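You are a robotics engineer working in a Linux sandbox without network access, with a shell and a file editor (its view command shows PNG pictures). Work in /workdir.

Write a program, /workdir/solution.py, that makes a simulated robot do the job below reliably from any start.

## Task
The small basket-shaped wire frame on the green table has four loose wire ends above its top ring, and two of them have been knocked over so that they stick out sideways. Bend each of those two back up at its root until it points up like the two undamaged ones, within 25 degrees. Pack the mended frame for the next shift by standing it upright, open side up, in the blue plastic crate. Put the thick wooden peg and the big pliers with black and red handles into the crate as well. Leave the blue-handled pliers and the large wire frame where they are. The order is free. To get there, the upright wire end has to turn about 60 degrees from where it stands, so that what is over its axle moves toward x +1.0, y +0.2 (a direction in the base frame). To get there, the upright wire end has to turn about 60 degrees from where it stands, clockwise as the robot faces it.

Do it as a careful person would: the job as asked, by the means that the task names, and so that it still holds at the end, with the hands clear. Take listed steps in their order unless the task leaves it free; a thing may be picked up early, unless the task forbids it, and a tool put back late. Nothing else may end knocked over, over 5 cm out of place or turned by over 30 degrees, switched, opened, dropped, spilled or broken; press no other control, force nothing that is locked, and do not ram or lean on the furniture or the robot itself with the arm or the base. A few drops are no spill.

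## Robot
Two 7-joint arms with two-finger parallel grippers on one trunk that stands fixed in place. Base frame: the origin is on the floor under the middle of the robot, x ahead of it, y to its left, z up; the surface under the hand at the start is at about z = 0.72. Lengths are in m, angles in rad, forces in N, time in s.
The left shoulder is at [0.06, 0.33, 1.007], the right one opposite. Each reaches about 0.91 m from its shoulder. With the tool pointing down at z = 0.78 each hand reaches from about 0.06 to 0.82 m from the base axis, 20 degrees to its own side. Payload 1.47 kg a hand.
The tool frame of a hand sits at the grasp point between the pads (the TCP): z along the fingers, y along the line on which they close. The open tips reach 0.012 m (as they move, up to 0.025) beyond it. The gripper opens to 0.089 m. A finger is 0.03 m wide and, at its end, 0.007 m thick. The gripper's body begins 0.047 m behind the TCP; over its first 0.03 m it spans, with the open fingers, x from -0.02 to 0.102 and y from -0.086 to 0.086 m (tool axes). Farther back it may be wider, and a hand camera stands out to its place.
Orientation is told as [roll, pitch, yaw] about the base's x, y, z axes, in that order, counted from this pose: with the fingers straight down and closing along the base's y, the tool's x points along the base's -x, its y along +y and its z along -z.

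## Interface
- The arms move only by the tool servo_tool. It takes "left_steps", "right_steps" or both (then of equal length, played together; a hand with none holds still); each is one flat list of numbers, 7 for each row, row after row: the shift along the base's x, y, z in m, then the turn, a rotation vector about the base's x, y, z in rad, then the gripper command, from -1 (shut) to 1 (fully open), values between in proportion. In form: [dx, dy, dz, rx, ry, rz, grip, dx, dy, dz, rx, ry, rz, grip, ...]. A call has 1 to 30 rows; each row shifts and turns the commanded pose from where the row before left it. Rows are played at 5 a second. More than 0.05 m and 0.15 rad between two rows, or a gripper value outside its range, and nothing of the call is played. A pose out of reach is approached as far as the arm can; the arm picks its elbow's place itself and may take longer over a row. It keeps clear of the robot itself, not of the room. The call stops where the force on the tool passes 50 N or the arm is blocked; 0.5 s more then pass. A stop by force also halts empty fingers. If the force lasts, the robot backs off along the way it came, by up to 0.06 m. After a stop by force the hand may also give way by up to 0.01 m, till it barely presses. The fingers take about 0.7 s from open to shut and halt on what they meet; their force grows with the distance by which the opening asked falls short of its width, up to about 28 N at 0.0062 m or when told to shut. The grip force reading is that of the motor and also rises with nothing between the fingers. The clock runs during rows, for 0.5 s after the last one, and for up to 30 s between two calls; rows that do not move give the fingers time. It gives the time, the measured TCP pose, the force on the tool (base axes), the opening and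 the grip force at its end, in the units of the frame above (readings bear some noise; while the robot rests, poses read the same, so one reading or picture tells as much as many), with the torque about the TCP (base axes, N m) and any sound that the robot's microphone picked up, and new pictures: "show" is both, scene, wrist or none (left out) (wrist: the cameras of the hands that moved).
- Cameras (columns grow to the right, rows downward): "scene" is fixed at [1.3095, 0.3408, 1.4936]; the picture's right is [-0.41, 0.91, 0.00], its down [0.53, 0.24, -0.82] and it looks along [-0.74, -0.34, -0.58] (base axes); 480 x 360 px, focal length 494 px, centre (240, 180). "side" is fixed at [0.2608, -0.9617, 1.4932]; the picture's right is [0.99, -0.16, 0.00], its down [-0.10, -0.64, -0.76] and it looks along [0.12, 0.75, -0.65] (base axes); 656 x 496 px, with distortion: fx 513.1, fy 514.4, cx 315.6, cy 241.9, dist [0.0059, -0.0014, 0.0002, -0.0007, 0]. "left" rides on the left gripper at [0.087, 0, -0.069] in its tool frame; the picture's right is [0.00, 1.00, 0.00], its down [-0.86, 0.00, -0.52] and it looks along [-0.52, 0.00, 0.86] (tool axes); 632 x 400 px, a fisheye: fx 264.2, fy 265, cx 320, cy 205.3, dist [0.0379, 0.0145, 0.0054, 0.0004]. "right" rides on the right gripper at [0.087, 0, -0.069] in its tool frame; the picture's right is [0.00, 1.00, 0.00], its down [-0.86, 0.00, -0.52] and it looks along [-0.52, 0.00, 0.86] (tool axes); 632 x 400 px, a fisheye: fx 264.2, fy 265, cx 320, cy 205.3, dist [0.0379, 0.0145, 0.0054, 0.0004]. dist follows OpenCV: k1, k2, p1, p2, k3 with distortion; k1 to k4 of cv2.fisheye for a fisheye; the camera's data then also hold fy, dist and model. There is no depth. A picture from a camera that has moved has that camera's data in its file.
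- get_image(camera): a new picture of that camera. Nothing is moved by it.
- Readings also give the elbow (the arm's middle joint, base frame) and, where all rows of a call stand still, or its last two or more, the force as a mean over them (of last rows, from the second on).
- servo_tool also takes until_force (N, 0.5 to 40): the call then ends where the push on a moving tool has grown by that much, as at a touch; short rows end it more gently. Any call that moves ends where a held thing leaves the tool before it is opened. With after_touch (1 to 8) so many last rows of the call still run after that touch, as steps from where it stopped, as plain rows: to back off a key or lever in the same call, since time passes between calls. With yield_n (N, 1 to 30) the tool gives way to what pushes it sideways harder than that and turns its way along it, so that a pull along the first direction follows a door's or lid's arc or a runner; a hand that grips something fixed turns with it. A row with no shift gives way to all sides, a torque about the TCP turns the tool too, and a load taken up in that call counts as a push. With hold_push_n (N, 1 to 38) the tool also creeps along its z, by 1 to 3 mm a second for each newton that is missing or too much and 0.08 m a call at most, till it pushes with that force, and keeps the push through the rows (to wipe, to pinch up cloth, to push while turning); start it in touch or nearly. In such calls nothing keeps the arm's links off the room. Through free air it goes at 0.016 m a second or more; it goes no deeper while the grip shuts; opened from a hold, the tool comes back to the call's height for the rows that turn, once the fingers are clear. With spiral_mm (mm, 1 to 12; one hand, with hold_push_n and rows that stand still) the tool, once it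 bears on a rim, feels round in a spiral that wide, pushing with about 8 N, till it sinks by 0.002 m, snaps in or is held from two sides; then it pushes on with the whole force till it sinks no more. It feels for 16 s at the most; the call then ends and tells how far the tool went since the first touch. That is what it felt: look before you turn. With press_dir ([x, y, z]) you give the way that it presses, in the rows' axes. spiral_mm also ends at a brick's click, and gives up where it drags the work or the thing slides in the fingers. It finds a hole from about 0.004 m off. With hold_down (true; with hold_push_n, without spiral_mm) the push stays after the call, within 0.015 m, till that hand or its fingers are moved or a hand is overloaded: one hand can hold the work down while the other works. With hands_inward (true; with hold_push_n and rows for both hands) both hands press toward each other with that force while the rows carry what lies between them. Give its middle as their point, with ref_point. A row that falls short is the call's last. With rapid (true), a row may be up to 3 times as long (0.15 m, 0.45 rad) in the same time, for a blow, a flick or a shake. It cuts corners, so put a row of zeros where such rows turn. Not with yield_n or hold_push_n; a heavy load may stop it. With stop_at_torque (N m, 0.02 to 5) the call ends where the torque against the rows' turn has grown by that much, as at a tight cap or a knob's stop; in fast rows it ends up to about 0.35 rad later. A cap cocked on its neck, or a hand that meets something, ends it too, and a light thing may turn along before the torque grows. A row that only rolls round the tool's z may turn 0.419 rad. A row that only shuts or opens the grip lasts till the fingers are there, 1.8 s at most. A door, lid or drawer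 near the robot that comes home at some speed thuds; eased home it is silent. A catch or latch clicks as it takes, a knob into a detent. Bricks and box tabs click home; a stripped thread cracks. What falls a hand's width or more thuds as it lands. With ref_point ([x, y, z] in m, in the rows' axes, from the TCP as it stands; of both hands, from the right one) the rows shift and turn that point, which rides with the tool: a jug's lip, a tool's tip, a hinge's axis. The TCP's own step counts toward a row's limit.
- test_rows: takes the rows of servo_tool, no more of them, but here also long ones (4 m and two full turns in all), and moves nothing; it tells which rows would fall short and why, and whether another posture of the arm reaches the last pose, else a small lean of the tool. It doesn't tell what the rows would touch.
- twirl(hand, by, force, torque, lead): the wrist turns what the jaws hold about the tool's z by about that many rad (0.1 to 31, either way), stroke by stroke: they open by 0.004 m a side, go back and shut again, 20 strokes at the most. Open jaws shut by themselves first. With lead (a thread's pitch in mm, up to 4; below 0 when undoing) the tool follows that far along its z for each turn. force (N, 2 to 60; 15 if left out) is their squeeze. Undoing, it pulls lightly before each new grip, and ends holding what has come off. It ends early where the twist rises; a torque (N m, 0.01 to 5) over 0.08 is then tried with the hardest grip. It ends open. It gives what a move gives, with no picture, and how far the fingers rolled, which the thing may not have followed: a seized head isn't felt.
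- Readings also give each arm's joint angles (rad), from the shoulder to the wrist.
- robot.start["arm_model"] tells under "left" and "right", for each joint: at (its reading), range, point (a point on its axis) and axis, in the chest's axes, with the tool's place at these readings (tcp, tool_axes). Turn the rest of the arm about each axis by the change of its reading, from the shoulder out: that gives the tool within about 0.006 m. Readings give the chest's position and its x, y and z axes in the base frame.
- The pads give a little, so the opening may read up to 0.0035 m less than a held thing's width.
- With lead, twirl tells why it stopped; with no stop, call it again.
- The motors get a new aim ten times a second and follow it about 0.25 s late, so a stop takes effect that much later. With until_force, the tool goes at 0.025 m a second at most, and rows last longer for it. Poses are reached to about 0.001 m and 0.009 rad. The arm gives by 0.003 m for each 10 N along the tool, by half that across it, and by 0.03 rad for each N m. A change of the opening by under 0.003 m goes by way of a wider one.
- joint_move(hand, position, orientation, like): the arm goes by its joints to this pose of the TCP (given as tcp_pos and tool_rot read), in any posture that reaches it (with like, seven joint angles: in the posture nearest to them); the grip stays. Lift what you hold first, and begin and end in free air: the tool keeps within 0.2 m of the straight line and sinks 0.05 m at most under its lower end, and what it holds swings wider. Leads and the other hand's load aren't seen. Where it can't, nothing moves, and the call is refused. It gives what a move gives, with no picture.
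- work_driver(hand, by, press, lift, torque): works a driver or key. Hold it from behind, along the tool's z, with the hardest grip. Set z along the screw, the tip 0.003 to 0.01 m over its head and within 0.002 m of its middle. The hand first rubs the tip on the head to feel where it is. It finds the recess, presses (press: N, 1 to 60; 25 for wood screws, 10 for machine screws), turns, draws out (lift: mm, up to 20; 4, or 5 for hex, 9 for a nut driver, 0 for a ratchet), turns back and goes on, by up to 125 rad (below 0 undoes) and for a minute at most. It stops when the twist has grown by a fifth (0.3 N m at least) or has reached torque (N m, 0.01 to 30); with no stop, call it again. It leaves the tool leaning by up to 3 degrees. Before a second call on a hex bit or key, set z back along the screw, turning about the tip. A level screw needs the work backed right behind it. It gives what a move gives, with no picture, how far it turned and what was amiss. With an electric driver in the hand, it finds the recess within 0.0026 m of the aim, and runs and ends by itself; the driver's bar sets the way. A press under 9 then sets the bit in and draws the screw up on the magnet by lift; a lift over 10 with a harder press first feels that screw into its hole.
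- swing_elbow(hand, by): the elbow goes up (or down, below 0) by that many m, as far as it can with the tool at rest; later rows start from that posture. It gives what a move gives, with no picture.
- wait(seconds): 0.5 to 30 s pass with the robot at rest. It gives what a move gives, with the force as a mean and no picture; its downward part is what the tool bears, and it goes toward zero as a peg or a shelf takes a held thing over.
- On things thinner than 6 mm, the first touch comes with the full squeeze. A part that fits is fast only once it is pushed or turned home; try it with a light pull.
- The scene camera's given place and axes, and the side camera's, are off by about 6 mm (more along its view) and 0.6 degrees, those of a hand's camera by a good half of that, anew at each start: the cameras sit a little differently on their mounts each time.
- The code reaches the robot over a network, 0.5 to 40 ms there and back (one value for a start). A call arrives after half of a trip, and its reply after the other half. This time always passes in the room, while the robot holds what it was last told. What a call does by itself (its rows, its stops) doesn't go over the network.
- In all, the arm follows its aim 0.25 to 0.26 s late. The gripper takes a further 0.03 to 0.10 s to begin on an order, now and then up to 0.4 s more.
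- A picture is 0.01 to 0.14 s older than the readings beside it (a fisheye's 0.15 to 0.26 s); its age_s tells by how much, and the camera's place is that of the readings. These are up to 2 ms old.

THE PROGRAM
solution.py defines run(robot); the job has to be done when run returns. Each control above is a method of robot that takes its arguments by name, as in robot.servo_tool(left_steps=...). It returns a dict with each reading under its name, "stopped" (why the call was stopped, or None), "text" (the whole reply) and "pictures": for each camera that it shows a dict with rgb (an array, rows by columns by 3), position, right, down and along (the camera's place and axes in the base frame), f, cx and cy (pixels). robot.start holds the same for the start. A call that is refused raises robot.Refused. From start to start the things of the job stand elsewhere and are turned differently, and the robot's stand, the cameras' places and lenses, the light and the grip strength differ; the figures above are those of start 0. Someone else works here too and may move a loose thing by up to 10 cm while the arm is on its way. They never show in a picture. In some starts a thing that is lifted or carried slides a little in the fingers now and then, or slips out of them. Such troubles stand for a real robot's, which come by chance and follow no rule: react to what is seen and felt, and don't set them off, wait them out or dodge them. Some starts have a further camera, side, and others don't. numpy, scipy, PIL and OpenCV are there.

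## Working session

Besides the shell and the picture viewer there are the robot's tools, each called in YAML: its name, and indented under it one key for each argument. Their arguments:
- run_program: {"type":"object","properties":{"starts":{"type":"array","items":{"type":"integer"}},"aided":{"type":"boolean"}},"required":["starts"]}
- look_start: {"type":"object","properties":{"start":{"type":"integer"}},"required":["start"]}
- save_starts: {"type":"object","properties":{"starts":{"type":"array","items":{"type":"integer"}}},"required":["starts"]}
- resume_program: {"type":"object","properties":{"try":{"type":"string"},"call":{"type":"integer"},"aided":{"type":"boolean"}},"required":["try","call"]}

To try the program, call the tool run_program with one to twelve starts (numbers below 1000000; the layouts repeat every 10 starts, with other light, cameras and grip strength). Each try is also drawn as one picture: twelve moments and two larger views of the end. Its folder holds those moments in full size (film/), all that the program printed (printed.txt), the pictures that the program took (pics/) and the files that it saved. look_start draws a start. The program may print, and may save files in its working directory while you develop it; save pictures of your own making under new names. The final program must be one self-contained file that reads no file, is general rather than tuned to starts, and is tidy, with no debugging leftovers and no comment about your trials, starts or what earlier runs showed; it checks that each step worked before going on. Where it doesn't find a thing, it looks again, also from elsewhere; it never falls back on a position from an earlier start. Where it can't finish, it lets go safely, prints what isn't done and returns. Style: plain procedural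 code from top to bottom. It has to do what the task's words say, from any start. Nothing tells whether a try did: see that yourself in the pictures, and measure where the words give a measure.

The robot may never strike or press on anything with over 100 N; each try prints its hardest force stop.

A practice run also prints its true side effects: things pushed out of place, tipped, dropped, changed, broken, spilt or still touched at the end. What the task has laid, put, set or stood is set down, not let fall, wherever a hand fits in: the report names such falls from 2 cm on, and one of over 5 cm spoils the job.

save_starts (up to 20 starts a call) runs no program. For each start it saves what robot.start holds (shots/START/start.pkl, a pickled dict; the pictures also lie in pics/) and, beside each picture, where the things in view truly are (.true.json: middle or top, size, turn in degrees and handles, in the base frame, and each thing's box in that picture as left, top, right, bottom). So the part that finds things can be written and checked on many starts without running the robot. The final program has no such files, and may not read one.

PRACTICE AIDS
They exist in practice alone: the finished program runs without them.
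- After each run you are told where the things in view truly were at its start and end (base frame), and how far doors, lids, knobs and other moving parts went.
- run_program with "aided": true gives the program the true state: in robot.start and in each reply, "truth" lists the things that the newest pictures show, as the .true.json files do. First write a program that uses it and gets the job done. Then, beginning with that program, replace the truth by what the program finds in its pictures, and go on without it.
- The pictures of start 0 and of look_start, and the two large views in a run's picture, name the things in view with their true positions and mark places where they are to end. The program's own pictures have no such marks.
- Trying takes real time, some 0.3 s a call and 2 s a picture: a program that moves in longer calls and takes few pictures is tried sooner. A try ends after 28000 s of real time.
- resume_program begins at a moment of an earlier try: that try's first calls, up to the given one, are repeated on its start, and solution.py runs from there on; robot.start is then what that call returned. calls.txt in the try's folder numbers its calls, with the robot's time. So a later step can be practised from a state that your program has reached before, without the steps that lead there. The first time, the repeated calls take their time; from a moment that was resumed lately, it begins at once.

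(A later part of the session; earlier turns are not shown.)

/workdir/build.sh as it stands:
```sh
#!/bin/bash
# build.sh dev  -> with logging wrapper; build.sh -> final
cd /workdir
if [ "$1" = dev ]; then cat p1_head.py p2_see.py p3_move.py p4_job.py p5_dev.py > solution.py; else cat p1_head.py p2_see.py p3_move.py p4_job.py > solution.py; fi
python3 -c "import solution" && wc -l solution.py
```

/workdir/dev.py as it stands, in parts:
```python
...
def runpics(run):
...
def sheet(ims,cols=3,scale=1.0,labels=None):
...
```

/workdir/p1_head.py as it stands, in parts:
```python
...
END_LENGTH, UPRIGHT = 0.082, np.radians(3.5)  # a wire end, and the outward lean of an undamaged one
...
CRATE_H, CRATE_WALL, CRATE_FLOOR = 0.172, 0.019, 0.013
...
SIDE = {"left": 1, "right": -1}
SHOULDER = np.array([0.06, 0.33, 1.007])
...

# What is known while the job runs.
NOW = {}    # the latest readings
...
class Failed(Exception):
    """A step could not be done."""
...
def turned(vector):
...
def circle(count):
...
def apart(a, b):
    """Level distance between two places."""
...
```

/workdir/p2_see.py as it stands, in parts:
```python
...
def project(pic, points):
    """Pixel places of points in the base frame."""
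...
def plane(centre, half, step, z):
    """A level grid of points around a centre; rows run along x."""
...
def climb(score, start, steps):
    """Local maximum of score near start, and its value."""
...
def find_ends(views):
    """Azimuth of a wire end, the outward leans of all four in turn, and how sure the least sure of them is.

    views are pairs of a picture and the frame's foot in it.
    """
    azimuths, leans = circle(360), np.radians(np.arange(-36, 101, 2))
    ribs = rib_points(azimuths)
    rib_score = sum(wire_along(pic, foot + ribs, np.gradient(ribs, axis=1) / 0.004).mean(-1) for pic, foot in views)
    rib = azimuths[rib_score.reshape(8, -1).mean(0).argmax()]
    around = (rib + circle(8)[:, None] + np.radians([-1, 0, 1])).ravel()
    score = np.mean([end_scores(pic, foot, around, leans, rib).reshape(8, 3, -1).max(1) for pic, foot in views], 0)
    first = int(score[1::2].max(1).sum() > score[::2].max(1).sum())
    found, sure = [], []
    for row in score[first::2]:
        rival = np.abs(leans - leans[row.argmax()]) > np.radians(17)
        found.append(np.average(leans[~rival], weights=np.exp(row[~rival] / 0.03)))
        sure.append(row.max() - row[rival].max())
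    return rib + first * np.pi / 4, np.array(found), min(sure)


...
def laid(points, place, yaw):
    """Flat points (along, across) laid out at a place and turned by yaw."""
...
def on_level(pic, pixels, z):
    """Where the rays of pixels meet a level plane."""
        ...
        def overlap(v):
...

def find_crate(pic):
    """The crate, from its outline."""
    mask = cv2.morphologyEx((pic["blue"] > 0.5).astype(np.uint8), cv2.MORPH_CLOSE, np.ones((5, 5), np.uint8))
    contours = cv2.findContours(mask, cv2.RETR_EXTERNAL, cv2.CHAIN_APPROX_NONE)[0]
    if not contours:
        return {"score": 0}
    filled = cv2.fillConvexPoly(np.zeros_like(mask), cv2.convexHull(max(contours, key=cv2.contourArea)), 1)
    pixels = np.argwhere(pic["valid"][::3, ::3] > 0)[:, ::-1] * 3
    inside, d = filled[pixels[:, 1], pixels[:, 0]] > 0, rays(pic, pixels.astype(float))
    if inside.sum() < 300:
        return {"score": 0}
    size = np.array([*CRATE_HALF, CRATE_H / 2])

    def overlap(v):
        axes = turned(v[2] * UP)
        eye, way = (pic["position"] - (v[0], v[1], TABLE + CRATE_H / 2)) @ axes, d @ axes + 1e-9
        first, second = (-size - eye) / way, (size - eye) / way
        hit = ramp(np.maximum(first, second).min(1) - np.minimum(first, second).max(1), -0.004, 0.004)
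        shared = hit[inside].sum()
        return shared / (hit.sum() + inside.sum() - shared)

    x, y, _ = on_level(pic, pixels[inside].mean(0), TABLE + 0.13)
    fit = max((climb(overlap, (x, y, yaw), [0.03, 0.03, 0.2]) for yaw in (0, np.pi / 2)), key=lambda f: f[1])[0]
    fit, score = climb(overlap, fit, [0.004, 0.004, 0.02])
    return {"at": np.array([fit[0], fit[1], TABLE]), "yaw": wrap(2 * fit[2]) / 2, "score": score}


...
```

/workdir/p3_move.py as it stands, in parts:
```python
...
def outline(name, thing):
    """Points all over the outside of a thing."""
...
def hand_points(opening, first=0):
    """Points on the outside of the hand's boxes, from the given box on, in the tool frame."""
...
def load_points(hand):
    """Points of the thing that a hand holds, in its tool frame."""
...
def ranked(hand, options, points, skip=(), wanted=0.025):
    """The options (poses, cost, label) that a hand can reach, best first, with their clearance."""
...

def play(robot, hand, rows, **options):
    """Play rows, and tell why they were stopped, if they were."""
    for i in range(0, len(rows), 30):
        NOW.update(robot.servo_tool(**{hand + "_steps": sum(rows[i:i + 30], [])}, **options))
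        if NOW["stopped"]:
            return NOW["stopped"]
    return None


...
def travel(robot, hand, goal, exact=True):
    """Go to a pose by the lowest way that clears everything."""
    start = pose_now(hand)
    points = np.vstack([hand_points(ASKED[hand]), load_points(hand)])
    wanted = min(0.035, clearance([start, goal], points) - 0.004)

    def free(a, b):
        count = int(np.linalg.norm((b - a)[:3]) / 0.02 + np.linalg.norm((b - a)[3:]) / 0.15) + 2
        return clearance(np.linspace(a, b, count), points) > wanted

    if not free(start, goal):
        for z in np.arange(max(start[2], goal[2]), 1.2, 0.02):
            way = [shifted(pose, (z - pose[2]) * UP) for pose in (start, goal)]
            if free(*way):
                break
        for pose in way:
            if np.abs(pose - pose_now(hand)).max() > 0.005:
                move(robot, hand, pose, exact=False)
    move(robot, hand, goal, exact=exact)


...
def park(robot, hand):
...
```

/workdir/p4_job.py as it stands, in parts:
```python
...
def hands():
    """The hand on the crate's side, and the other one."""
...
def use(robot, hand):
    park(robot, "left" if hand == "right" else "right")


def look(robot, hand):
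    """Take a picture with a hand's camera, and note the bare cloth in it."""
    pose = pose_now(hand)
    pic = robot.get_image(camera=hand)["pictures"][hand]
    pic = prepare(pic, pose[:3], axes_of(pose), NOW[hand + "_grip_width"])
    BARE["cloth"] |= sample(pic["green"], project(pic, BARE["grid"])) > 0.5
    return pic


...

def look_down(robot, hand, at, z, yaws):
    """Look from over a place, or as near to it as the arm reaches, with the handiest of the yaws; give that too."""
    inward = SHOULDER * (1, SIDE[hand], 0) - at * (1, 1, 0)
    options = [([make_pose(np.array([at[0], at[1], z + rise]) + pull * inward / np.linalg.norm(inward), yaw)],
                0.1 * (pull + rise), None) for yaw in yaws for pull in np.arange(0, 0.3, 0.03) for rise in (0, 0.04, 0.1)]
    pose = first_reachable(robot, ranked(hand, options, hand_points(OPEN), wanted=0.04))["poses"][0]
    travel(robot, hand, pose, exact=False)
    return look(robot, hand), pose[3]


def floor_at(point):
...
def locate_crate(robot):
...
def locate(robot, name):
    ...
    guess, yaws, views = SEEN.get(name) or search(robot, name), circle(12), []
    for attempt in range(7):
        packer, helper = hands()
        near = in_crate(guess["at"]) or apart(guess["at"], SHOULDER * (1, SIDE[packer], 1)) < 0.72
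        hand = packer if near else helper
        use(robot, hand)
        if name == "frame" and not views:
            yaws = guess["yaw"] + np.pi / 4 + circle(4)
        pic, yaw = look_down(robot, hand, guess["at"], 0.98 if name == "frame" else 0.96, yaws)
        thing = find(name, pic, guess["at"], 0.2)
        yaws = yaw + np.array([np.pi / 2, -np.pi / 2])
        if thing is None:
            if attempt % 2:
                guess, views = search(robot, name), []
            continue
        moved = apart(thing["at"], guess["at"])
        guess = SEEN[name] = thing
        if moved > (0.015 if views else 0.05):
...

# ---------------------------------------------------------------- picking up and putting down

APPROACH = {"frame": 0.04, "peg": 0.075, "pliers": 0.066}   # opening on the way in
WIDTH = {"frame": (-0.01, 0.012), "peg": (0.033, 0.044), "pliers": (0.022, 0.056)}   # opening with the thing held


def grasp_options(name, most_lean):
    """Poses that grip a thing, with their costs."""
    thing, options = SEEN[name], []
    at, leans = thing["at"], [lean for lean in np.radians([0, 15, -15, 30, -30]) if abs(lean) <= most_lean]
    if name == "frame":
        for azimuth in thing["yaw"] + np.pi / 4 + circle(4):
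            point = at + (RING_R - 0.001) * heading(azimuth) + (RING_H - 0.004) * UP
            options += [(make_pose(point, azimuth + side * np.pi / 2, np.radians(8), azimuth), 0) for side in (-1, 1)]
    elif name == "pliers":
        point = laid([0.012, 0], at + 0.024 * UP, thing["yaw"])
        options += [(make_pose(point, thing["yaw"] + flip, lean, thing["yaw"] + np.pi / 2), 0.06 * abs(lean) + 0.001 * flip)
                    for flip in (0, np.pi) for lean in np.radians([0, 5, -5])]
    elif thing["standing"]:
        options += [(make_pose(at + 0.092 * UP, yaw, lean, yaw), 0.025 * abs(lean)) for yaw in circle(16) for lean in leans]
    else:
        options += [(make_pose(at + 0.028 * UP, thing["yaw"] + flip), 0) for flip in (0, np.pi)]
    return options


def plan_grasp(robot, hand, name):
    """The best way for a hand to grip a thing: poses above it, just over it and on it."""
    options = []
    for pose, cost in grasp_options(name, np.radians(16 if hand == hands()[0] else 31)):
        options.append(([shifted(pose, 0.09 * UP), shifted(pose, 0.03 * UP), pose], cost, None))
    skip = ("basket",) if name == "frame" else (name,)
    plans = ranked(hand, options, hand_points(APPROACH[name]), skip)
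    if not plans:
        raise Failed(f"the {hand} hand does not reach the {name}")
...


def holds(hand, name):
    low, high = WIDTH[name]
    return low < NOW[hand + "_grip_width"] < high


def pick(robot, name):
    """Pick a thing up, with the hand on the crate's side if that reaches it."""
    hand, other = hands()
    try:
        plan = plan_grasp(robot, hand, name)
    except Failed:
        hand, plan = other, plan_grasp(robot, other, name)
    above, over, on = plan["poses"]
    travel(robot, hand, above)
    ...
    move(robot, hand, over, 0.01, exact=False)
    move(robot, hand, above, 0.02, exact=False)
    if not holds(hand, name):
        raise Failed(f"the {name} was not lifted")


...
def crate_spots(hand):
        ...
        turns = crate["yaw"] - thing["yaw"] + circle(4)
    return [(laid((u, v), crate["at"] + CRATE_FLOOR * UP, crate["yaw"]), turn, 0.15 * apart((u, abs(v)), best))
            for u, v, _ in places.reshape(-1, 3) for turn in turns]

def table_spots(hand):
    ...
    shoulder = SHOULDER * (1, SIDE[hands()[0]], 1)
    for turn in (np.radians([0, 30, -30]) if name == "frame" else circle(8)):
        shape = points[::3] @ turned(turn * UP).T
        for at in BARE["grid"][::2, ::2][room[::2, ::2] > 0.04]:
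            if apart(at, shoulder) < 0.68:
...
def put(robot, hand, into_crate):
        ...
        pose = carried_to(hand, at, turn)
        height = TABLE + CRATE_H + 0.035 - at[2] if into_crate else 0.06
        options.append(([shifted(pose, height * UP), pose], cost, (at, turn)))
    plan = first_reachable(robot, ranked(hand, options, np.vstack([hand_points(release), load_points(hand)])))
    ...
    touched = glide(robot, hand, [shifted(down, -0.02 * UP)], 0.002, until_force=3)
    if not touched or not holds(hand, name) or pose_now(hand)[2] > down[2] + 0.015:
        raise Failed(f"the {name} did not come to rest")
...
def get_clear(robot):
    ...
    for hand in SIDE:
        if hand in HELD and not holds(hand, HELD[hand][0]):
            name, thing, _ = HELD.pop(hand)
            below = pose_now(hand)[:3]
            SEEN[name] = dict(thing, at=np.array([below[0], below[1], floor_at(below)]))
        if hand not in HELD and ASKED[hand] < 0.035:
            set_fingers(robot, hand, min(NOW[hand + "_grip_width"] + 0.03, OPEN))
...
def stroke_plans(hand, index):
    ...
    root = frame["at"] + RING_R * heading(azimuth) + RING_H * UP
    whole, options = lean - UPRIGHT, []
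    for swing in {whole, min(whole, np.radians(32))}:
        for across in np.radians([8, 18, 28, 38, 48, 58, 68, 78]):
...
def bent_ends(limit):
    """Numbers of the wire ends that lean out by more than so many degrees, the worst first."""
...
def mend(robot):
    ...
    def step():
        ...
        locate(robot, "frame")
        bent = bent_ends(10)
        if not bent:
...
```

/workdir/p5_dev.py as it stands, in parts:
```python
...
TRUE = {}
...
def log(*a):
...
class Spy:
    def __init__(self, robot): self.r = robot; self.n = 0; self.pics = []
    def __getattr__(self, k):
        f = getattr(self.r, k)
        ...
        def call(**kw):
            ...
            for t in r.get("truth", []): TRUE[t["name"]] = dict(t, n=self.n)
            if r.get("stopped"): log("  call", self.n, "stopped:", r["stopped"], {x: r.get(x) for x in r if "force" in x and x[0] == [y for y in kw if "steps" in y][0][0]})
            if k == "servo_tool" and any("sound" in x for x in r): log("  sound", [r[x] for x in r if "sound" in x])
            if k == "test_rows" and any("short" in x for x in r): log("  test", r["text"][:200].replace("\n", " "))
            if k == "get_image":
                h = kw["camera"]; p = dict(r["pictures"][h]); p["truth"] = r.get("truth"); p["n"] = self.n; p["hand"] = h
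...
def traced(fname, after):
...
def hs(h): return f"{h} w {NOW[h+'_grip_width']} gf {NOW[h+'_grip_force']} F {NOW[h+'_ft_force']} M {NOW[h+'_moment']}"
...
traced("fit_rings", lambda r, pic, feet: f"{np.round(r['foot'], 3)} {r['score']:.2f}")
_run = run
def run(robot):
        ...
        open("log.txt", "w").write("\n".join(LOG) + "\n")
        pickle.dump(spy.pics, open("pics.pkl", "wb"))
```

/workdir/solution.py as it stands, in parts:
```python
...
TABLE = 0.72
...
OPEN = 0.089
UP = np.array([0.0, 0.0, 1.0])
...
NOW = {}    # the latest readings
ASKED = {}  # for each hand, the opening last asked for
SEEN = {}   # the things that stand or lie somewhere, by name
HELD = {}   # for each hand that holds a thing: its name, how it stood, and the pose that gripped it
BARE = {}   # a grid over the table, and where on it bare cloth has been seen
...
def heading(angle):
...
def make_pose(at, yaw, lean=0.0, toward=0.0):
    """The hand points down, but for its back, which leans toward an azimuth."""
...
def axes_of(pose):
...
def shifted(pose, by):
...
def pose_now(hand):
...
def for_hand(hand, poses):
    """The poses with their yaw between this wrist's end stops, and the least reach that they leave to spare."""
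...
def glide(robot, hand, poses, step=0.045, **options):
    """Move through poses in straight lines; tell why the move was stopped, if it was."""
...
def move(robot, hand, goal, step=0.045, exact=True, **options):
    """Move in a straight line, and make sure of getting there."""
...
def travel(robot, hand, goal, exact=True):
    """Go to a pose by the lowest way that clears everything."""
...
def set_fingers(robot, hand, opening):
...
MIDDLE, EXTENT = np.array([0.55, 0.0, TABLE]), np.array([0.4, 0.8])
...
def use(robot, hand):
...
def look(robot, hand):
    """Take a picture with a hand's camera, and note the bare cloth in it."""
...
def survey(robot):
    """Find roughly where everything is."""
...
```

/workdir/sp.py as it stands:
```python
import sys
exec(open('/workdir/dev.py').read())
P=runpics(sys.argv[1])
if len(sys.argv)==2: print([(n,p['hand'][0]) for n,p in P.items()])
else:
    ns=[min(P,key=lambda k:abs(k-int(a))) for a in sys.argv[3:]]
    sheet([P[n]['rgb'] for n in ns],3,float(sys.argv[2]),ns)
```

```bash
cd /workdir && python3 - <<'E'
s=open('p2_see.py').read()
s=s.replace("rival = np.abs(leans - leans[row.argmax()]) > np.radians(17)","rival = np.abs(leans - leans[row.argmax()]) > 0.25 + 0.3 * abs(leans[row.argmax()])")
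open('p2_see.py','w').write(s)
s=open('p5_dev.py').read()
s=s.replace('''            if k == "get_image":''','''            if "left_elbow" in r: self.joints.append((self.n, k, {x: r[x] for x in r if any(y in x for y in ("elbow", "joint angles", "tcp_pos", "tool_rot", "width", "ft_force", "moment"))}))
            if k == "get_image":''')
s=s.replace("self.pics = []\n","self.pics = []; self.joints = []\n",1)
s=s.replace('''        pickle.dump(spy.pics, open("pics.pkl", "wb"))''','''        pickle.dump(spy.pics, open("pics.pkl", "wb")); pickle.dump(spy.joints, open("joints.pkl", "wb"))''')
open('p5_dev.py','w').write(s)
E
cat > x1.py <<'E'

def experiment(robot):
    for store in (NOW, ASKED, SEEN, HELD, BARE): store.clear()
    NOW.update(robot.start); ASKED.update(left=OPEN, right=OPEN)
    BARE["grid"] = plane(MIDDLE, EXTENT, 0.01, TABLE); BARE["cloth"] = np.zeros(BARE["grid"].shape[:2], bool)
    survey(robot)
    h = "right"; use(robot, h)
    def torque(n=16):
        M = []; F = []
        for _ in range(n):
            NOW.update(robot.wait(seconds=0.5)); M.append(NOW[h + "_moment"]); F.append(NOW[h + "_ft_force"])
        return np.mean(M, 0) @ axes_of(pose_now(h)), np.mean(F, 0)
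    for u in (-0.045, -0.03, -0.015, 0.0):
        T = TRUE["combination pliers"]; a = np.radians(T["yaw"]); c = np.array(T["centre"]) + 0.011 * heading(a + np.pi / 2); c[2] = TABLE
        on = for_hand(h, [make_pose(laid([u, 0], c + 0.02 * UP, a), a)])[0][0]
        travel(robot, h, shifted(on, 0.07 * UP)); set_fingers(robot, h, 0.085)
        M0, F0 = torque()
        move(robot, h, on, 0.01); set_fingers(robot, h, 0.05); set_fingers(robot, h, 0.0)
        z = pose_now(h)[2]; f = NOW[h + "_ft_force"]
        move(robot, h, shifted(on, 0.1 * UP), 0.01)
        M, F = torque(); look(robot, h)
        T = TRUE["combination pliers"]
        print(u, "z", z, f, "w", NOW[h + "_grip_width"], NOW[h + "_grip_force"], "M", np.round(M - M0, 3), "F", np.round(F - F0, 2), "tilt", T["tilt"], T["foot_top_z"])
        glide(robot, h, [on], 0.005); set_fingers(robot, h, OPEN); move(robot, h, shifted(on, 0.1 * UP)); look(robot, h)
    def posture(tag): print(tag, np.round(NOW[h + "_joint angles"], 2), np.round(NOW[h + "_elbow"], 2))
    posture("low")
    for goal in ([0.3, -0.56, 1.12, -1.4], [0.6, -0.1, 1.0, -0.5], [0.35, 0, 0.95, -3], [0.3, -0.56, 1.12, -1.4]):
        travel(robot, h, np.array(goal + [0, 0])); posture(goal)
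    NOW.update(robot.swing_elbow(hand=h, by=0.2)); posture("swing")
_run = experiment
E
./build.sh dev && cat x1.py >> solution.py
```

```text
1119 solution.py
```

run_program:
  starts: [2]
  aided: true

```text
start 2: the program ran to its end; ended at 229 s after 187 calls; force stops 0; side effects: none; picture: runs/009_start2/film.png
truly, at the start (base frame, m): small started wire frame middle [0.59, 0.0, 0.77], turned 180.0 degrees; crate top [0.631, 0.309, 0.733], turned 180.0 degrees; thick wooden mandrel middle [0.625, -0.155, 0.78], turned -143.0 degrees; combination pliers middle [0.364, -0.282, 0.728], turned -82.0 degrees; raised wire end tip middle [0.564, -0.443, 0.987], turned to -0.0 degrees (shut 0.0, open 178.0); raised wire end middle middle [0.545, -0.458, 0.977], turned to 0.0 degrees (shut 0.0, open 178.0); pliers handle middle [0.388, -0.264, 0.728], turned to 1.0 degrees (shut 0.0, open 32.0); small blue pliers middle [0.369, 0.05, 0.727], turned -85.0 degrees; pliers handle middle [0.393, 0.062, 0.726], turned to 6.0 degrees (shut 0.0, open 32.0); short cut length of wire middle [0.354, 0.36, 0.721]; middle cut length of wire middle [0.389, 0.38, 0.721]; long cut length of wire middle [0.32, 0.395, 0.721]
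truly, at the end (base frame, m): small started wire frame middle [0.59, 0.0, 0.77], turned 180.0 degrees; crate top [0.631, 0.309, 0.733], turned 180.0 degrees; thick wooden mandrel middle [0.625, -0.155, 0.78], turned -143.0 degrees; combination pliers middle [0.371, -0.286, 0.728], turned -84.0 degrees; raised wire end middle [0.53, -0.467, 0.966], turned to -0.0 degrees (shut 0.0, open 178.0); raised wire end middle middle [0.545, -0.458, 0.977], turned to 0.0 degrees (shut 0.0, open 178.0); raised wire end tip middle [0.564, -0.443, 0.987], turned to -0.0 degrees (shut 0.0, open 178.0); straight wire end tip middle [0.543, -0.348, 0.869], turned to -0.0 degrees (shut 0.0, open 178.0); steel parts dish middle [0.38, 0.73, 0.741], turned 180.0 degrees; long cut length of wire middle [0.32, 0.395, 0.721]; wire S-hook middle [0.46, 0.62, 0.722], turned -55.0 degrees; middle cut length of wire middle [0.389, 0.38, 0.721]; short cut length of wire middle [0.354, 0.36, 0.721]
truly, parts that move: raised wire end tip turns from 0 (shut) to 178 (open) degrees: -0 at the start, -0 to -0 on the way, -0 at the end; raised wire end middle turns from 0 (shut) to 178 (open) degrees: 0 at the start, 0 to 0 on the way, 0 at the end; pliers handle turns from 0 (shut) to 32 (open) degrees: 1 at the start, -0 to 1 on the way, -0 at the end; pliers handle turns from 0 (shut) to 32 (open) degrees: 6 at the start, 6 to 6 on the way, 6 at the end; pliers handle turns from 0 (shut) to 32 (open) degrees: 6 at the start, -0 to 6 on the way, -0 at the end; raised wire end turns from 0 (shut) to 178 (open) degrees: -0 at the start, -0 to -0 on the way, -0 at the end; short hooked wire end middle turns from 0 (shut) to 178 (open) degrees: 0 at the start, 0 to 0 on the way, 0 at the end; upright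 wire end tip turns from 0 (shut) to 178 (open) degrees: -0 at the start, -0 to -0 on the way, -0 at the end
-0.045 z 0.7406 [-2.2, -0.8, 6.3] w 0.0629 22.9 M [ 0.003 -0.01   0.006] F [-0.07  0.1  -2.41] tilt 38 [0.716, 0.862]
-0.03 z 0.7408 [-1.0, -0.7, 7.7] w 0.0619 22.9 M [-0.013  0.066  0.004] F [ 0.01  0.06 -3.24] tilt 0 [0.817, 0.837]
-0.015 z 0.7407 [-2.5, -1.0, 7.0] w 0.0613 22.8 M [-0.015  0.015 -0.01 ] F [-0.14 -0.1  -3.11] tilt 1 [0.813, 0.836]
0.0 z 0.7414 [-3.7, -1.6, 6.3] w 0.0588 18.9 M [ 0.012 -0.04   0.004] F [ 0.04  0.1  -3.18] tilt 0 [0.817, 0.836]
low [ 0.78 -0.34 -0.68  2.73 -0.32  0.71 -1.3 ] [ 0.04 -0.4   1.29]
[0.3, -0.56, 1.12, -1.4] [ 0.61 -0.9  -0.77  2.   -0.6   1.82 -1.84] [-0.09 -0.48  1.22]
[0.6, -0.1, 1.0, -0.5] [ 1.05  0.54 -0.88  1.41  0.41  1.38 -2.48] [ 0.18 -0.19  1.24]
[0.35, 0, 0.95, -3] [ 2.42  0.65 -1.79  2.13  0.67  1.25  0.19] [-0.03 -0.18  1.25]
[0.3, -0.56, 1.12, -1.4] [ 2.    0.49 -2.87  2.05  0.12  1.57 -2.65] [ 0.03 -0.24  1.29]
swing [ 2.    0.49 -2.87  2.05  0.12  1.57 -2.65] [ 0.03 -0.24  1.29]
```

```bash
cd /workdir
python3 - <<'E'
def rep(s,a,b,n=1):
    assert a in s, a
    return s.replace(a,b) if n==0 else s.replace(a,b,n)
s=open('p2_see.py').read()
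s=rep(s,'''def find_crate(pic):
    """The crate, from its outline."""''','''def find_crate(pic, near=None):
    """The crate, from its outline; near is where it was seen before, if only that is to be checked."""''')
s=rep(s,'''    x, y, _ = on_level(pic, pixels[inside].mean(0), TABLE + 0.13)
    fit = max((climb(overlap, (x, y, yaw), [0.03, 0.03, 0.2]) for yaw in (0, np.pi / 2)), key=lambda f: f[1])[0]
''','''    if near:
        return dict(near, score=overlap([*near["at"][:2], near["yaw"]]))
    x, y, _ = on_level(pic, pixels[inside].mean(0), TABLE + 0.13)
    fit = max((climb(overlap, (x, y, yaw), [0.03, 0.03, 0.2]) for yaw in (0, np.pi / 2)), key=lambda f: f[1])[0]
''')
open('p2_see.py','w').write(s)

s=open('p3_move.py').read()
s=rep(s,'''    points = np.vstack([hand_points(ASKED[hand]), load_points(hand)])
''','''    points = np.vstack([hand_points(ASKED[hand]), load_points(hand)])
    if hand in HELD and HELD[hand][0] == "pliers":   # they may come to hang from the fingers
        points = np.vstack([points, np.outer(np.linspace(-0.08, 0.08, 9), (1, 0, 0)) + (0, 0, 0.09)])
''')
s=rep(s,'''        if NOW["stopped"]:
            return NOW["stopped"]
''','''        if hand in HELD and ("left the tool" in str(NOW["stopped"]) or not holds(hand, HELD[hand][0])):
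            name, thing, _ = HELD.pop(hand)
            x, y, _ = NOW[hand + "_tcp_pos"]
            SEEN[name] = dict(thing, at=np.array([x, y, TABLE]))
            raise Failed(f"the {name} slipped out of the fingers")
        if NOW["stopped"]:
            return NOW["stopped"]
''')
s=rep(s,'''def play(robot, hand, rows, **options):''','''def holds(hand, name):
    low, high = WIDTH[name]
    return low < NOW[hand + "_grip_width"] < high


def play(robot, hand, rows, **options):''')
s+='''

def unwind(robot, hand):
    """Bring an empty arm whose shoulder joints have wound up, or whose elbow hangs low, back to a plain posture."""
    joints, pose = NOW[hand + "_joint angles"], pose_now(hand)
    if hand in HELD or (max(abs(joints[0]), abs(joints[2])) < 1.9 and NOW[hand + "_elbow"][2] > 1.12):
        return
    shoulder = SHOULDER * (1, SIDE[hand], 1)
    azimuth = np.arctan2(pose[1] - shoulder[1], pose[0] - shoulder[0])
    at = shoulder + min(apart(pose, shoulder), 0.55) * heading(azimuth) + 0.13 * UP
    twist = np.clip(SIDE[hand] * (pose[3] - azimuth), 0.5, 5.7)
    travel(robot, hand, make_pose(at, azimuth + SIDE[hand] * twist), exact=False)
    like = [-SIDE[hand] * azimuth, 0.0, 0.0, 1.7, 0.0, 1.6, twist - np.pi]
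    NOW.update(robot.joint_move(hand=hand, position=NOW[hand + "_tcp_pos"], orientation=NOW[hand + "_tool_rot"],
                                like=[float(angle) for angle in like]))
'''
open('p3_move.py','w').write(s)

s=open('p1_head.py').read()
s=rep(s,'''# What is known''','''# For each thing, the opening on the way to it, and the least and greatest opening with it held.
APPROACH = {"frame": 0.04, "peg": 0.075, "pliers": 0.08}
WIDTH = {"frame": (0.001, 0.012), "peg": (0.033, 0.046), "pliers": (0.04, 0.07)}

# What is known''')
open('p1_head.py','w').write(s)

s=open('p4_job.py').read()
a=s.index('APPROACH = '); b=s.index('def grasp_options')
s=s[:a]+s[b:]
s=s.replace("putting down\n\n\n","putting down\n\n")
s=rep(s,'''def holds(hand, name):
    low, high = WIDTH[name]
    return low < NOW[hand + "_grip_width"] < high


''','')
s=rep(s,'''    park(robot, "left" if hand == "right" else "right")
''','''    """Get the other arm out of the way, and this one ready."""
    park(robot, "left" if hand == "right" else "right")
    unwind(robot, hand)
''')
s=rep(s,'''def look_down(robot, hand, at, z, yaws):
    """Look from over a place, or as near to it as the arm reaches, with the handiest of the yaws; give that too."""
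    inward = SHOULDER * (1, SIDE[hand], 0) - at * (1, 1, 0)
    options = [([make_pose(np.array([at[0], at[1], z + rise]) + pull * inward / np.linalg.norm(inward), yaw)],
                0.1 * (pull + rise), None) for yaw in yaws for pull in np.arange(0, 0.3, 0.03) for rise in (0, 0.04, 0.1)]
''','''def look_down(robot, hand, at, z, yaws, short=0.0):
    """Look from over a place (or short of it) as far as the arm reaches, with the handiest of the yaws; give that too."""
    inward = (SHOULDER * (1, SIDE[hand], 1) - at) * (1, 1, 0)
    inward /= np.linalg.norm(inward)
    options = [([make_pose((at[0], at[1], z + rise) + pull * inward - short * heading(yaw), yaw)], 0.1 * (pull + rise), None)
               for yaw in yaws for pull in np.arange(0, 0.3, 0.03) for rise in (0, 0.04, 0.1)]
''')
s=rep(s,'''        pic, yaw = look_down(robot, hand, guess["at"], 0.98 if name == "frame" else 0.96, yaws)
''','''        pic, yaw = look_down(robot, hand, guess["at"], 0.98, yaws, 0.05 if name == "frame" else 0.0)
''')
s=rep(s,'''def grasp_options(name, most_lean):
    """Poses that grip a thing, with their costs."""
    thing, options = SEEN[name], []
    at, leans = thing["at"], [lean for lean in np.radians([0, 15, -15, 30, -30]) if abs(lean) <= most_lean]
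''','''def grasp_options(hand, name):
    """Poses that grip a thing, with their costs."""
    thing, options = SEEN[name], []
    at, leans = thing["at"], np.radians([0, -12] if hand == hands()[0] else [0, 15, -15, 30, -30])
''')
s=rep(s,'''grasp_options(name, np.radians(16 if hand == hands()[0] else 31)):''','''grasp_options(hand, name):''')
s=rep(s,"laid([0.012, 0], at + 0.024 * UP","laid([-0.011, 0], at + 0.023 * UP")
s=rep(s,'''def plan_grasp(robot, hand, name):
    """The best way for a hand to grip a thing: poses above it, just over it and on it."""''','''def plan_grasp(robot, hand, name, least):
    """The best way for a hand to grip a thing with at least so much room: poses above it, just over it and on it."""''')
s=rep(s,'''    plans = ranked(hand, options, hand_points(APPROACH[name]), skip)
''','''    plans = [plan for plan in ranked(hand, options, hand_points(APPROACH[name]), skip) if plan["room"] > least]
''')
s=rep(s,'''    hand, other = hands()
    try:
        plan = plan_grasp(robot, hand, name)
    except Failed:
        hand, plan = other, plan_grasp(robot, other, name)
''','''    for least, hand in [(least, hand) for least in (0.01, 0.0, -0.03) for hand in hands()]:
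        try:
            plan = plan_grasp(robot, hand, name, least)
            break
        except Failed:
            continue
    else:
        raise Failed(f"neither hand gets at the {name}")
''')
s=rep(s,'''    move(robot, hand, above, 0.02, exact=False)
    if not holds(hand, name):
        raise Failed(f"the {name} was not lifted")
''','''    move(robot, hand, above, 0.02, exact=False)
    look(robot, hand)
''')
s=rep(s,'''    return [(laid((u, v), crate["at"] + CRATE_FLOOR * UP, crate["yaw"]), turn, 0.15 * apart((u, abs(v)), best))''','''    return [(laid((u, v), crate["at"] + CRATE_FLOOR * UP, crate["yaw"]), turn, 0.3 * apart((u, abs(v)), best))''')
s=rep(s,'''    for turn in (np.radians([0, 30, -30]) if name == "frame" else circle(8)):
        shape = points[::3] @ turned(turn * UP).T
''','''    points = points[::3]
    if name == "frame":   # with room for the hand beyond each bent end
        for azimuth in thing["yaw"] + np.nonzero(thing["leans"] > 0.3)[0] * np.pi / 2:
            points = np.vstack([points, laid([[0.18, -0.04], [0.18, 0.04]], 0.15 * UP, azimuth)])
    for turn in (np.radians([0, 30, -30]) if name == "frame" else circle(8)):
        shape = points @ turned(turn * UP).T
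''')
s=rep(s,'''        height = TABLE + CRATE_H + 0.035 - at[2] if into_crate else 0.06
''','''        height = CRATE_H + (0.1 if name == "pliers" else 0.025) if into_crate else 0.06
''')
s=rep(s,'''    look(robot, hand)
    move(robot, hand, shifted(down, 0.03 * UP), 0.02)
''','''    pic = look(robot, hand)
    if into_crate and find_crate(pic, SEEN["crate"])["score"] < 0.8:
        locate_crate(robot)
        raise Failed("the crate is no longer where it was")
    move(robot, hand, shifted(down, 0.02 * UP), 0.02, until_force=5)
''')
s=rep(s,'''    if not touched or not holds(hand, name) or pose_now(hand)[2] > down[2] + 0.015:''','''    if not touched or pose_now(hand)[2] > down[2] + 0.015:''')
s=rep(s,'''        if hand in HELD and not holds(hand, HELD[hand][0]):
            name, thing, _ = HELD.pop(hand)
            below = pose_now(hand)[:3]
            SEEN[name] = dict(thing, at=np.array([below[0], below[1], floor_at(below)]))
''','')
s=rep(s,"whole, options = lean - UPRIGHT, []","whole, options = lean - UPRIGHT + np.radians(9), []   # the grip and the wire give by about 9 degrees")
s=rep(s,"np.radians(32))}","np.radians(40))}")
s=rep(s,"bent = bent_ends(10)","bent = bent_ends(9)")
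s=rep(s,'''    BARE["cloth"] |= sample''','''    if hand in HELD and HELD[hand][0] != "frame":
        load = project(pic, pose[:3] + load_points(hand) @ axes_of(pose).T)
        cv2.fillConvexPoly(pic["valid"], cv2.convexHull(load.astype(np.int32)), 0)
    BARE["cloth"] |= sample''')
open('p4_job.py','w').write(s)
s=open('p5_dev.py').read()
s=rep(s,'''_run = run''','''traced("find_crate", lambda r, pic, *a: f"{np.round(r.get('at', 0), 3)} {r['score']:.2f} {'check' if a else ''}")
traced("set_fingers", lambda r, robot, h, o: f"{o:.3f} " + hs(h))
_run = run''')
s=rep(s,'''            if k == "get_image":''','''            if k == "joint_move": log("  joint_move", r[kw["hand"] + "_joint angles"], "from", NOW[kw["hand"] + "_joint angles"], NOW[kw["hand"] + "_elbow"])
            if k == "get_image":''')
s=rep(s,'''log("  call", self.n, "stopped:", r["stopped"],''','''log("  call", self.n, r["stopped"][:85], r.get([y for y in kw if "steps" in y][0][:-6] + "_tcp_pos"),''')
open('p5_dev.py','w').write(s)
E
cat > lg.sh <<'E'
#!/bin/bash
# lg.sh RUN [extra exclude regex]
grep -v -E "fit_rings|first_reachable|set_fingers|find_crate .* [0-9.]+  \(${2:+|$2}" /workdir/runs/$1/log.txt | sed -e 's/ ([0-9.]*s)$//' -e 's/stopped in row//' -e 's/the force on the tool//' | cut -c1-${W:-210}
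E
chmod +x lg.sh; ./build.sh dev
```

```text
1157 solution.py
```

run_program:
  starts: [0]
  aided: true

```text
start 0: the program ran to its end; ended at 2356 s after 1293 calls; force stops 0; side effects: none; picture: runs/010_start0/film.png
truly, at the start (base frame, m): small started wire frame middle [0.64, -0.05, 0.77], turned 180.0 degrees; crate top [0.681, 0.259, 0.733], turned 180.0 degrees; thick wooden mandrel middle [0.37, -0.233, 0.78], turned 87.0 degrees; combination pliers middle [0.423, -0.469, 0.728], turned -98.0 degrees; small blue pliers middle [0.419, 0.0, 0.727], turned -85.0 degrees; pliers handle middle [0.443, 0.012, 0.726], turned to 6.0 degrees (shut 0.0, open 32.0); raised wire end tip middle [0.614, -0.493, 0.987], turned to -0.0 degrees (shut 0.0, open 178.0); raised wire end middle middle [0.595, -0.508, 0.977], turned to 0.0 degrees (shut 0.0, open 178.0); short cut length of wire middle [0.404, 0.31, 0.721]; long cut length of wire middle [0.37, 0.345, 0.721]; middle cut length of wire middle [0.439, 0.33, 0.721]
truly, at the end (base frame, m): small started wire frame middle [0.496, -0.075, 0.776], turned -153.0 degrees; crate top [0.681, 0.258, 0.733], turned 180.0 degrees; thick wooden mandrel middle [0.688, 0.299, 0.794], turned 87.0 degrees; combination pliers middle [0.618, 0.261, 0.742], turned 90.0 degrees; small blue pliers middle [0.433, 0.009, 0.727], turned -61.0 degrees; pliers handle middle [0.45, 0.029, 0.726], turned to 5.9 degrees (shut 0.0, open 32.0); steel parts dish middle [0.43, 0.68, 0.741], turned 180.0 degrees
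truly, parts that move: pliers handle turns from 0 (shut) to 32 (open) degrees: 6 at the start, -0 to 6 on the way, 5.9 at the end; raised wire end tip turns from 0 (shut) to 178 (open) degrees: -0 at the start, -0 to -0 on the way, -0 at the end; raised wire end middle turns from 0 (shut) to 178 (open) degrees: 0 at the start, 0 to 0 on the way, 0 at the end; pliers handle turns from 0 (shut) to 32 (open) degrees: 6 at the start, 6 to 6 on the way, 6 at the end; pliers handle turns from 0 (shut) to 32 (open) degrees: 1 at the start, 1 to 1 on the way, 1 at the end; raised wire end turns from 0 (shut) to 178 (open) degrees: -0 at the start, -0 to -0 on the way, -0 at the end; short hooked wire end middle turns from 0 (shut) to 178 (open) degrees: 0 at the start, 0 to 0 on the way, 0 at the end; upright wire end tip turns from 0 (shut) to 178 (open) degrees: -0 at the start, -0 to -0 on the way, -0 at the end
Trouble: the right hand was stopped: stopped in row 2 (right hand): the force on the tool changed by as much as was asked; the commanded pose now lies on the row's line, as far along as the tool got
Trouble: the right hand was stopped: stopped in row 2 (right hand): the force on the tool changed by as much as was asked; the commanded pose now lies on the row's line, as far along as the tool got
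Trouble: the right hand was stopped: stopped in row 2 (right hand): the force on the tool changed by as much as was asked; the commanded pose now lies on the row's line, as far along as the tool got
Trouble: the fingers met something above the pliers
Trouble: the right hand was stopped: stopped in row 2 (right hand): the force on the tool changed by as much as was asked; the commanded pose now lies on the row's line, as far along as the tool got
Trouble: the fingers met something above the pliers
Trouble: the fingers missed the pliers
Trouble: the frame could not be measured
Trouble: the frame is not to be seen
Trouble: the frame is not to be seen
Trouble: the frame is not to be seen
Trouble: the frame is not to be seen
Trouble: the frame is not to be seen
Trouble: the frame is not to be seen
Trouble: the frame is not to be seen
Trouble: the frame is not to be seen
Trouble: the frame is not to be seen
Trouble: the frame is not to be seen
Trouble: the frame is not to be seen
Trouble: the frame is not to be seen
Trouble: the frame is not to be seen
Trouble: the frame is not to be seen
Trouble: the frame is not to be seen
Trouble: the frame is not to be seen
Trouble: the frame is not to be seen
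Trouble: the frame is not to be seen
Trouble: the frame is not to be seen
Trouble: the frame is not to be seen
Trouble: the frame is not to be seen
Trouble: the frame is not to be seen
True True False False
```

```bash
cd /workdir && ./lg.sh $(ls runs | tail -1)
```

```text
[12] #6 survey frame [ 0.638 -0.056  0.72 ] yaw 12 sc 0.86 leans [ 9 65 61  2] sure 0.17 | true [0.64, -0.05, 0.77] yaw 180.0 tilt 0; peg [ 0.368 -0.236  0.72 ] yaw 0 sc 0.89 standing | true [0.37, -0.233, 0.78
[17] #10 locate_crate crate [0.687 0.251 0.72 ] yaw 0 sc 0.99 | true [0.681, 0.258, 0.806] yaw 180.0 tilt 0
[25] #16 locate frame [ 0.642 -0.053  0.72 ] yaw 13 sc 0.99 leans [ 3 68 65  4] sure 0.28 | true [0.64, -0.05, 0.77] yaw 180.0 tilt 0
[27] #19 locate peg [ 0.369 -0.238  0.72 ] yaw 0 sc 0.97 standing | true [0.37, -0.233, 0.78] yaw 87.0 tilt 0
[35] #23 locate pliers [ 0.431 -0.466  0.72 ] yaw 260 sc 0.86 | true [0.423, -0.469, 0.728] yaw -98.0 tilt 0
[42]   call 29  2 (right hand):  changed by as much as was asked; [0.4252, -0.4556, 0.7915] {'right_ft_force': [-0.3, -0.4, 0.0], 'right_grip_force': 0.0}
[44] pick FAILED the right hand was stopped:  2 (right hand):  changed by as much as was asked; the commanded pose now lies on the row's line, as far along as the tool got
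[51] #34 locate pliers [ 0.432 -0.464  0.72 ] yaw 260 sc 0.86 | true [0.423, -0.469, 0.728] yaw -98.0 tilt 0
[59]   call 40  2 (right hand):  changed by as much as was asked; [0.4288, -0.4607, 0.7838] {'right_ft_force': [-1.1, 0.1, -0.8], 'right_grip_force': 0.0}
[62] pick FAILED the right hand was stopped:  2 (right hand):  changed by as much as was asked; the commanded pose now lies on the row's line, as far along as the tool got
[67]   joint_move [-0.304, -0.267, -0.031, 1.836, -0.01, 1.569, -1.73] from [1.658, 0.468, -2.297, 1.817, 0.346, 1.644, -2.066] [0.0925, -0.2267, 1.2853]
[72] #47 locate pliers [ 0.431 -0.472  0.72 ] yaw 262 sc 0.89 | true [0.423, -0.469, 0.728] yaw -98.0 tilt 0
[76]   call 52  2 (right hand):  changed by as much as was asked; [0.4301, -0.4605, 0.7771] {'right_ft_force': [-0.4, -0.2, 0.2], 'right_grip_force': 0.1}
[80] pick FAILED the right hand was stopped:  2 (right hand):  changed by as much as was asked; the commanded pose now lies on the row's line, as far along as the tool got
[86] #57 locate pliers [ 0.429 -0.465  0.72 ] yaw 260 sc 0.87 | true [0.423, -0.469, 0.728] yaw -98.0 tilt 0
[96]   call 64  2 (right hand):  changed by as much as was asked; [0.4296, -0.461, 0.7714] {'right_ft_force': [0.4, 0.6, 0.6], 'right_grip_force': 0.0}
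[97] pick FAILED the fingers met something above the pliers
[104] #69 locate pliers [ 0.433 -0.463  0.72 ] yaw 260 sc 0.85 | true [0.423, -0.469, 0.728] yaw -98.0 tilt 0
[111]   call 75  2 (right hand):  changed by as much as was asked; [0.4316, -0.4635, 0.7733] {'right_ft_force': [-0.7, 0.4, 0.4], 'right_grip_force': 0.1}
[115] pick FAILED the right hand was stopped:  2 (right hand):  changed by as much as was asked; the commanded pose now lies on the row's line, as far along as the tool got
[122] #80 locate pliers [ 0.432 -0.463  0.72 ] yaw 260 sc 0.85 | true [0.423, -0.469, 0.728] yaw -98.0 tilt 0
[133]   call 87  2 (right hand):  changed by as much as was asked; [0.4324, -0.4656, 0.7725] {'right_ft_force': [-1.5, 0.2, 1.5], 'right_grip_force': 0.3}
[134] pick FAILED the fingers met something above the pliers
[146] #93 locate pliers [ 0.436 -0.473  0.72 ] yaw 260 sc 0.88 | true [0.423, -0.469, 0.728] yaw -98.0 tilt 0
[167] #105 pick pliers right w 0.0607 gf 27.1 F [0.4, 0.8, -3.4] M [0.01, -0.01, -0.02]
[179]   call 112  11 (right hand):  changed by as much as was asked [0.4751, -0.1878, 0.7437] {'right_ft_force': [0.3, -0.4, -2.0], 'right_grip_force': 27.6}
[186] #116 put right w 0.0888 gf 0.1 F [0.2, 1.6, 0.9] M [0.0, 0.0, 0.02]
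[191]   joint_move [-0.644, -0.449, -0.08, 1.981, -0.035, 1.613, -2.456] from [1.449, -1.454, -0.543, 1.82, -1.005, 2.492, -1.258] [0.0512, 0.6203, 1.0844]
[199] #122 locate pliers [ 0.477 -0.192  0.72 ] yaw 127 sc 0.86 | true [0.476, -0.176, 0.728] yaw 127.0 tilt 0
[210] pick FAILED the fingers missed the pliers
[220] #139 locate pliers [ 0.462 -0.127  0.72 ] yaw 122 sc 0.80 | true [0.474, -0.118, 0.728] yaw 126.0 tilt 0
[235] #149 pick pliers left w 0.0612 gf 27.8 F [0.4, 0.5, -2.1] M [-0.01, -0.02, -0.02]
[242] #154 find_crate [0.687 0.251 0.72 ] 0.96 check
[252]   call 156  13 (left hand):  changed by as much as was asked; [0.6102, 0.2427, 0.7572] {'left_ft_force': [-0.2, -0.1, -1.8], 'left_grip_force': 27.6}
[260] #160 put left w 0.0891 gf 0.2 F [-0.2, -0.1, 0.5] M [0.02, 0.03, -0.02]
[261] #163 locate pliers [0.611 0.257 0.733] yaw 89 sc 0.77 | true [0.618, 0.261, 0.742] yaw 90.0 tilt 0
[265] #166 locate peg [ 0.371 -0.24   0.72 ] yaw 0 sc 0.90 standing | true [0.37, -0.233, 0.78] yaw 87.0 tilt 0
[276] #176 pick peg left w 0.04 gf 27.4 F [0.5, 0.5, -1.0] M [0.05, 0.02, -0.01]
[284] #181 find_crate [0.687 0.251 0.72 ] 0.98 check
[292]   call 183  14 (left hand):  changed by as much as was asked; [0.6883, 0.297, 0.8272] {'left_ft_force': [-0.6, -0.3, 0.9], 'left_grip_force': 27.9}
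[300] #187 put left w 0.0886 gf 0.1 F [-0.4, -0.6, 0.3] M [0.03, 0.0, 0.02]
[301] #190 locate peg [0.688 0.293 0.733] yaw 0 sc 0.83 standing | true [0.688, 0.299, 0.794] yaw 87.0 tilt 0
[307] #196 locate frame [ 0.642 -0.053  0.72 ] yaw 14 sc 0.99 leans [ 3 65 60  4] sure 0.25 | true [0.64, -0.05, 0.77] yaw 180.0 tilt 0
[322] #206 pick frame left w 0.0052 gf 26.9 F [-0.2, 0.5, -1.3] M [0.03, 0.06, 0.01]
[326]   call 211  9 (left hand):  changed by as much as was asked;  [0.4073, -0.076, 0.8226] {'left_ft_force': [0.2, -0.1, 0.7], 'left_grip_force': 26.4}
[333] #215 put left w 0.0889 gf 0.1 F [-0.5, 0.7, 0.6] M [0.0, 0.0, -0.01]
[352] locate FAILED the frame could not be measured
[377]   joint_move [-0.627, -0.463, -0.098, 1.988, -0.04, 1.613, -2.452] from [-2.204, 1.103, 2.393, 1.901, -0.759, 2.059, -1.62] [-0.0546, 0.5513, 1.1724]
[436] locate FAILED the frame is not to be seen
[513] locate FAILED the frame is not to be seen
[522]   joint_move [0.803, 0.318, 0.047, 1.15, -0.012, 1.669, -1.599] from [-1.559, -0.555, 1.929, 1.124, 0.531, 1.77, -1.902] [0.1053, 0.1592, 1.2459]
[595] locate FAILED the frame is not to be seen
[671] locate FAILED the frame is not to be seen
[748] locate FAILED the frame is not to be seen
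[824] locate FAILED the frame is not to be seen
[834]   joint_move [0.81, 0.321, 0.028, 1.126, -0.01, 1.7, -1.607] from [-1.585, -0.543, 1.951, 1.105, 0.511, 1.791, -1.901] [0.1135, 0.1632, 1.2483]
[909] locate FAILED the frame is not to be seen
[1063] locate FAILED the frame is not to be seen
[1073]   joint_move [0.782, 0.309, 0.037, 1.159, -0.014, 1.674, -0.827] from [-1.602, -0.511, 1.995, 1.14, 0.471, 1.751, -1.108] [0.1125, 0.1709, 1.2526]
[1149] locate FAILED the frame is not to be seen
[1236] locate FAILED the frame is not to be seen
[1313] locate FAILED the frame is not to be seen
[1322]   joint_move [0.805, 0.326, 0.031, 1.131, -0.016, 1.684, -1.379] from [-1.585, -0.565, 1.927, 1.096, 0.538, 1.791, -1.682] [0.1115, 0.1595, 1.2456]
[1466] locate FAILED the frame is not to be seen
[1543] locate FAILED the frame is not to be seen
[1569]   joint_move [-0.654, -0.464, -0.082, 1.997, -0.031, 1.607, -2.471] from [-2.3, 1.035, 2.377, 1.922, -0.709, 1.988, -1.695] [-0.0678, 0.5292, 1.1883]
[1625] locate FAILED the frame is not to be seen
[1706] locate FAILED the frame is not to be seen
[1714]   joint_move [0.798, 0.314, 0.04, 1.155, -0.017, 1.67, -1.381] from [-1.539, -0.578, 1.861, 1.133, 0.562, 1.778, -1.709] [0.105, 0.1564, 1.2438]
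[1790] locate FAILED the frame is not to be seen
[1869] locate FAILED the frame is not to be seen
[1948] locate FAILED the frame is not to be seen
[1958]   joint_move [0.799, 0.312, 0.035, 1.148, -0.01, 1.674, -1.382] from [-1.593, -0.52, 1.993, 1.121, 0.48, 1.759, -1.66] [0.1151, 0.1685, 1.2549]
[2105] locate FAILED the frame is not to be seen
[2136]   joint_move [-0.656, -0.468, -0.07, 2.0, -0.031, 1.607, -2.464] from [-2.313, 1.021, 2.379, 1.923, -0.695, 1.977, -1.698] [-0.0701, 0.5232, 1.1953]
[2193] locate FAILED the frame is not to be seen
[2219]   joint_move [-0.654, -0.463, -0.08, 1.997, -0.035, 1.609, -2.468] from [-2.307, 1.03, 2.377, 1.922, -0.703, 1.986, -1.696] [-0.0693, 0.5249, 1.189]
[2279] locate FAILED the frame is not to be seen
[2356] locate FAILED the frame is not to be seen
```

```bash
cd /workdir
grep -E "^\[(199|20[0-9]|21[0-2])\]" runs/010_start0/log.txt | cut -c1-220; python3 - <<'E'
exec(open('/workdir/dev.py').read())
P=runpics('010_start0')
for n,p in P.items():
    if 115<n<152:
        for t in p['truth']:
            if t['name']=='combination pliers': print(n,t['centre'],t['yaw'],p['pose'][0])
    if n<105:
        for t in p['truth']:
            if t['name']=='large wire frame': print(n,t['centre'],t['yaw'],t['tilt'],end='; ')
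print(P[26]['seen']['big frame'])
ns=[min(P,key=lambda k:abs(k-a)) for a in (26,112,126,139,154,218)]
sheet([P[n]['rgb'] for n in ns],3,0.8,ns)
E
```

```text
[199] #122 locate pliers [ 0.477 -0.192  0.72 ] yaw 127 sc 0.86 | true [0.476, -0.176, 0.728] yaw 127.0 tilt 0 (0.8s)
[199] #123 first_reachable left [ 0.48 -0.2   0.74  2.22  0.   -0.  ] room 0.016 merit 0.027 of 3 (0.0s)
[203] #127 set_fingers 0.080 left w 0.0804 gf 0.1 F [0.1, -0.4, 0.3] M [-0.03, 0.02, -0.01] (0.0s)
[210] #130 set_fingers 0.000 left w 0.0173 gf 28.0 F [0.4, 0.6, 0.3] M [0.03, -0.12, -0.02] (0.0s)
[210] pick FAILED the fingers missed the pliers
[211] #131 set_fingers 0.047 left w 0.0472 gf 0.1 F [-0.1, 0.8, 0.1] M [-0.02, 0.02, 0.0] (0.0s)
6 [0.706, -0.566, 0.87] 180.0 0; 23 [0.706, -0.566, 0.87] 180.0 0; 27 [0.706, -0.566, 0.87] 180.0 0; 34 [0.71, -0.567, 0.87] -179.0 0; 38 [0.71, -0.567, 0.87] -179.0 0; 47 [0.718, -0.57, 0.87] -178.0 0; 50 [0.718, -0.57, 0.87] -178.0 0; 57 [0.722, -0.572, 0.87] -178.0 0; 61 [0.722, -0.572, 0.87] -178.0 0; 69 [0.723, -0.572, 0.87] -178.0 0; 73 [0.723, -0.572, 0.87] -178.0 0; 80 [0.724, -0.572, 0.87] -178.0 0; 84 [0.724, -0.572, 0.87] -178.0 0; 93 [0.727, -0.573, 0.87] -177.0 0; 98 [0.727, -0.573, 0.87] -177.0 0; 122 [0.476, -0.176, 0.728] 127.0 [ 0.4711 -0.1792  0.9828]
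126 [0.476, -0.176, 0.728] 127.0 [ 0.5118 -0.2155  0.8344]
136 [0.474, -0.118, 0.728] 126.0 [ 0.455  -0.1623  0.9786]
139 [0.474, -0.118, 0.728] 126.0 [ 0.4676 -0.1268  0.9797]
142 [0.474, -0.118, 0.728] 126.0 [ 0.4799 -0.1625  0.834 ]
149 [0.478, -0.146, 0.819] 124.0 [ 0.4827 -0.1662  0.8347]Traceback (most recent call last):
  File "<stdin>", line 10, in <module>
KeyError: 26
```

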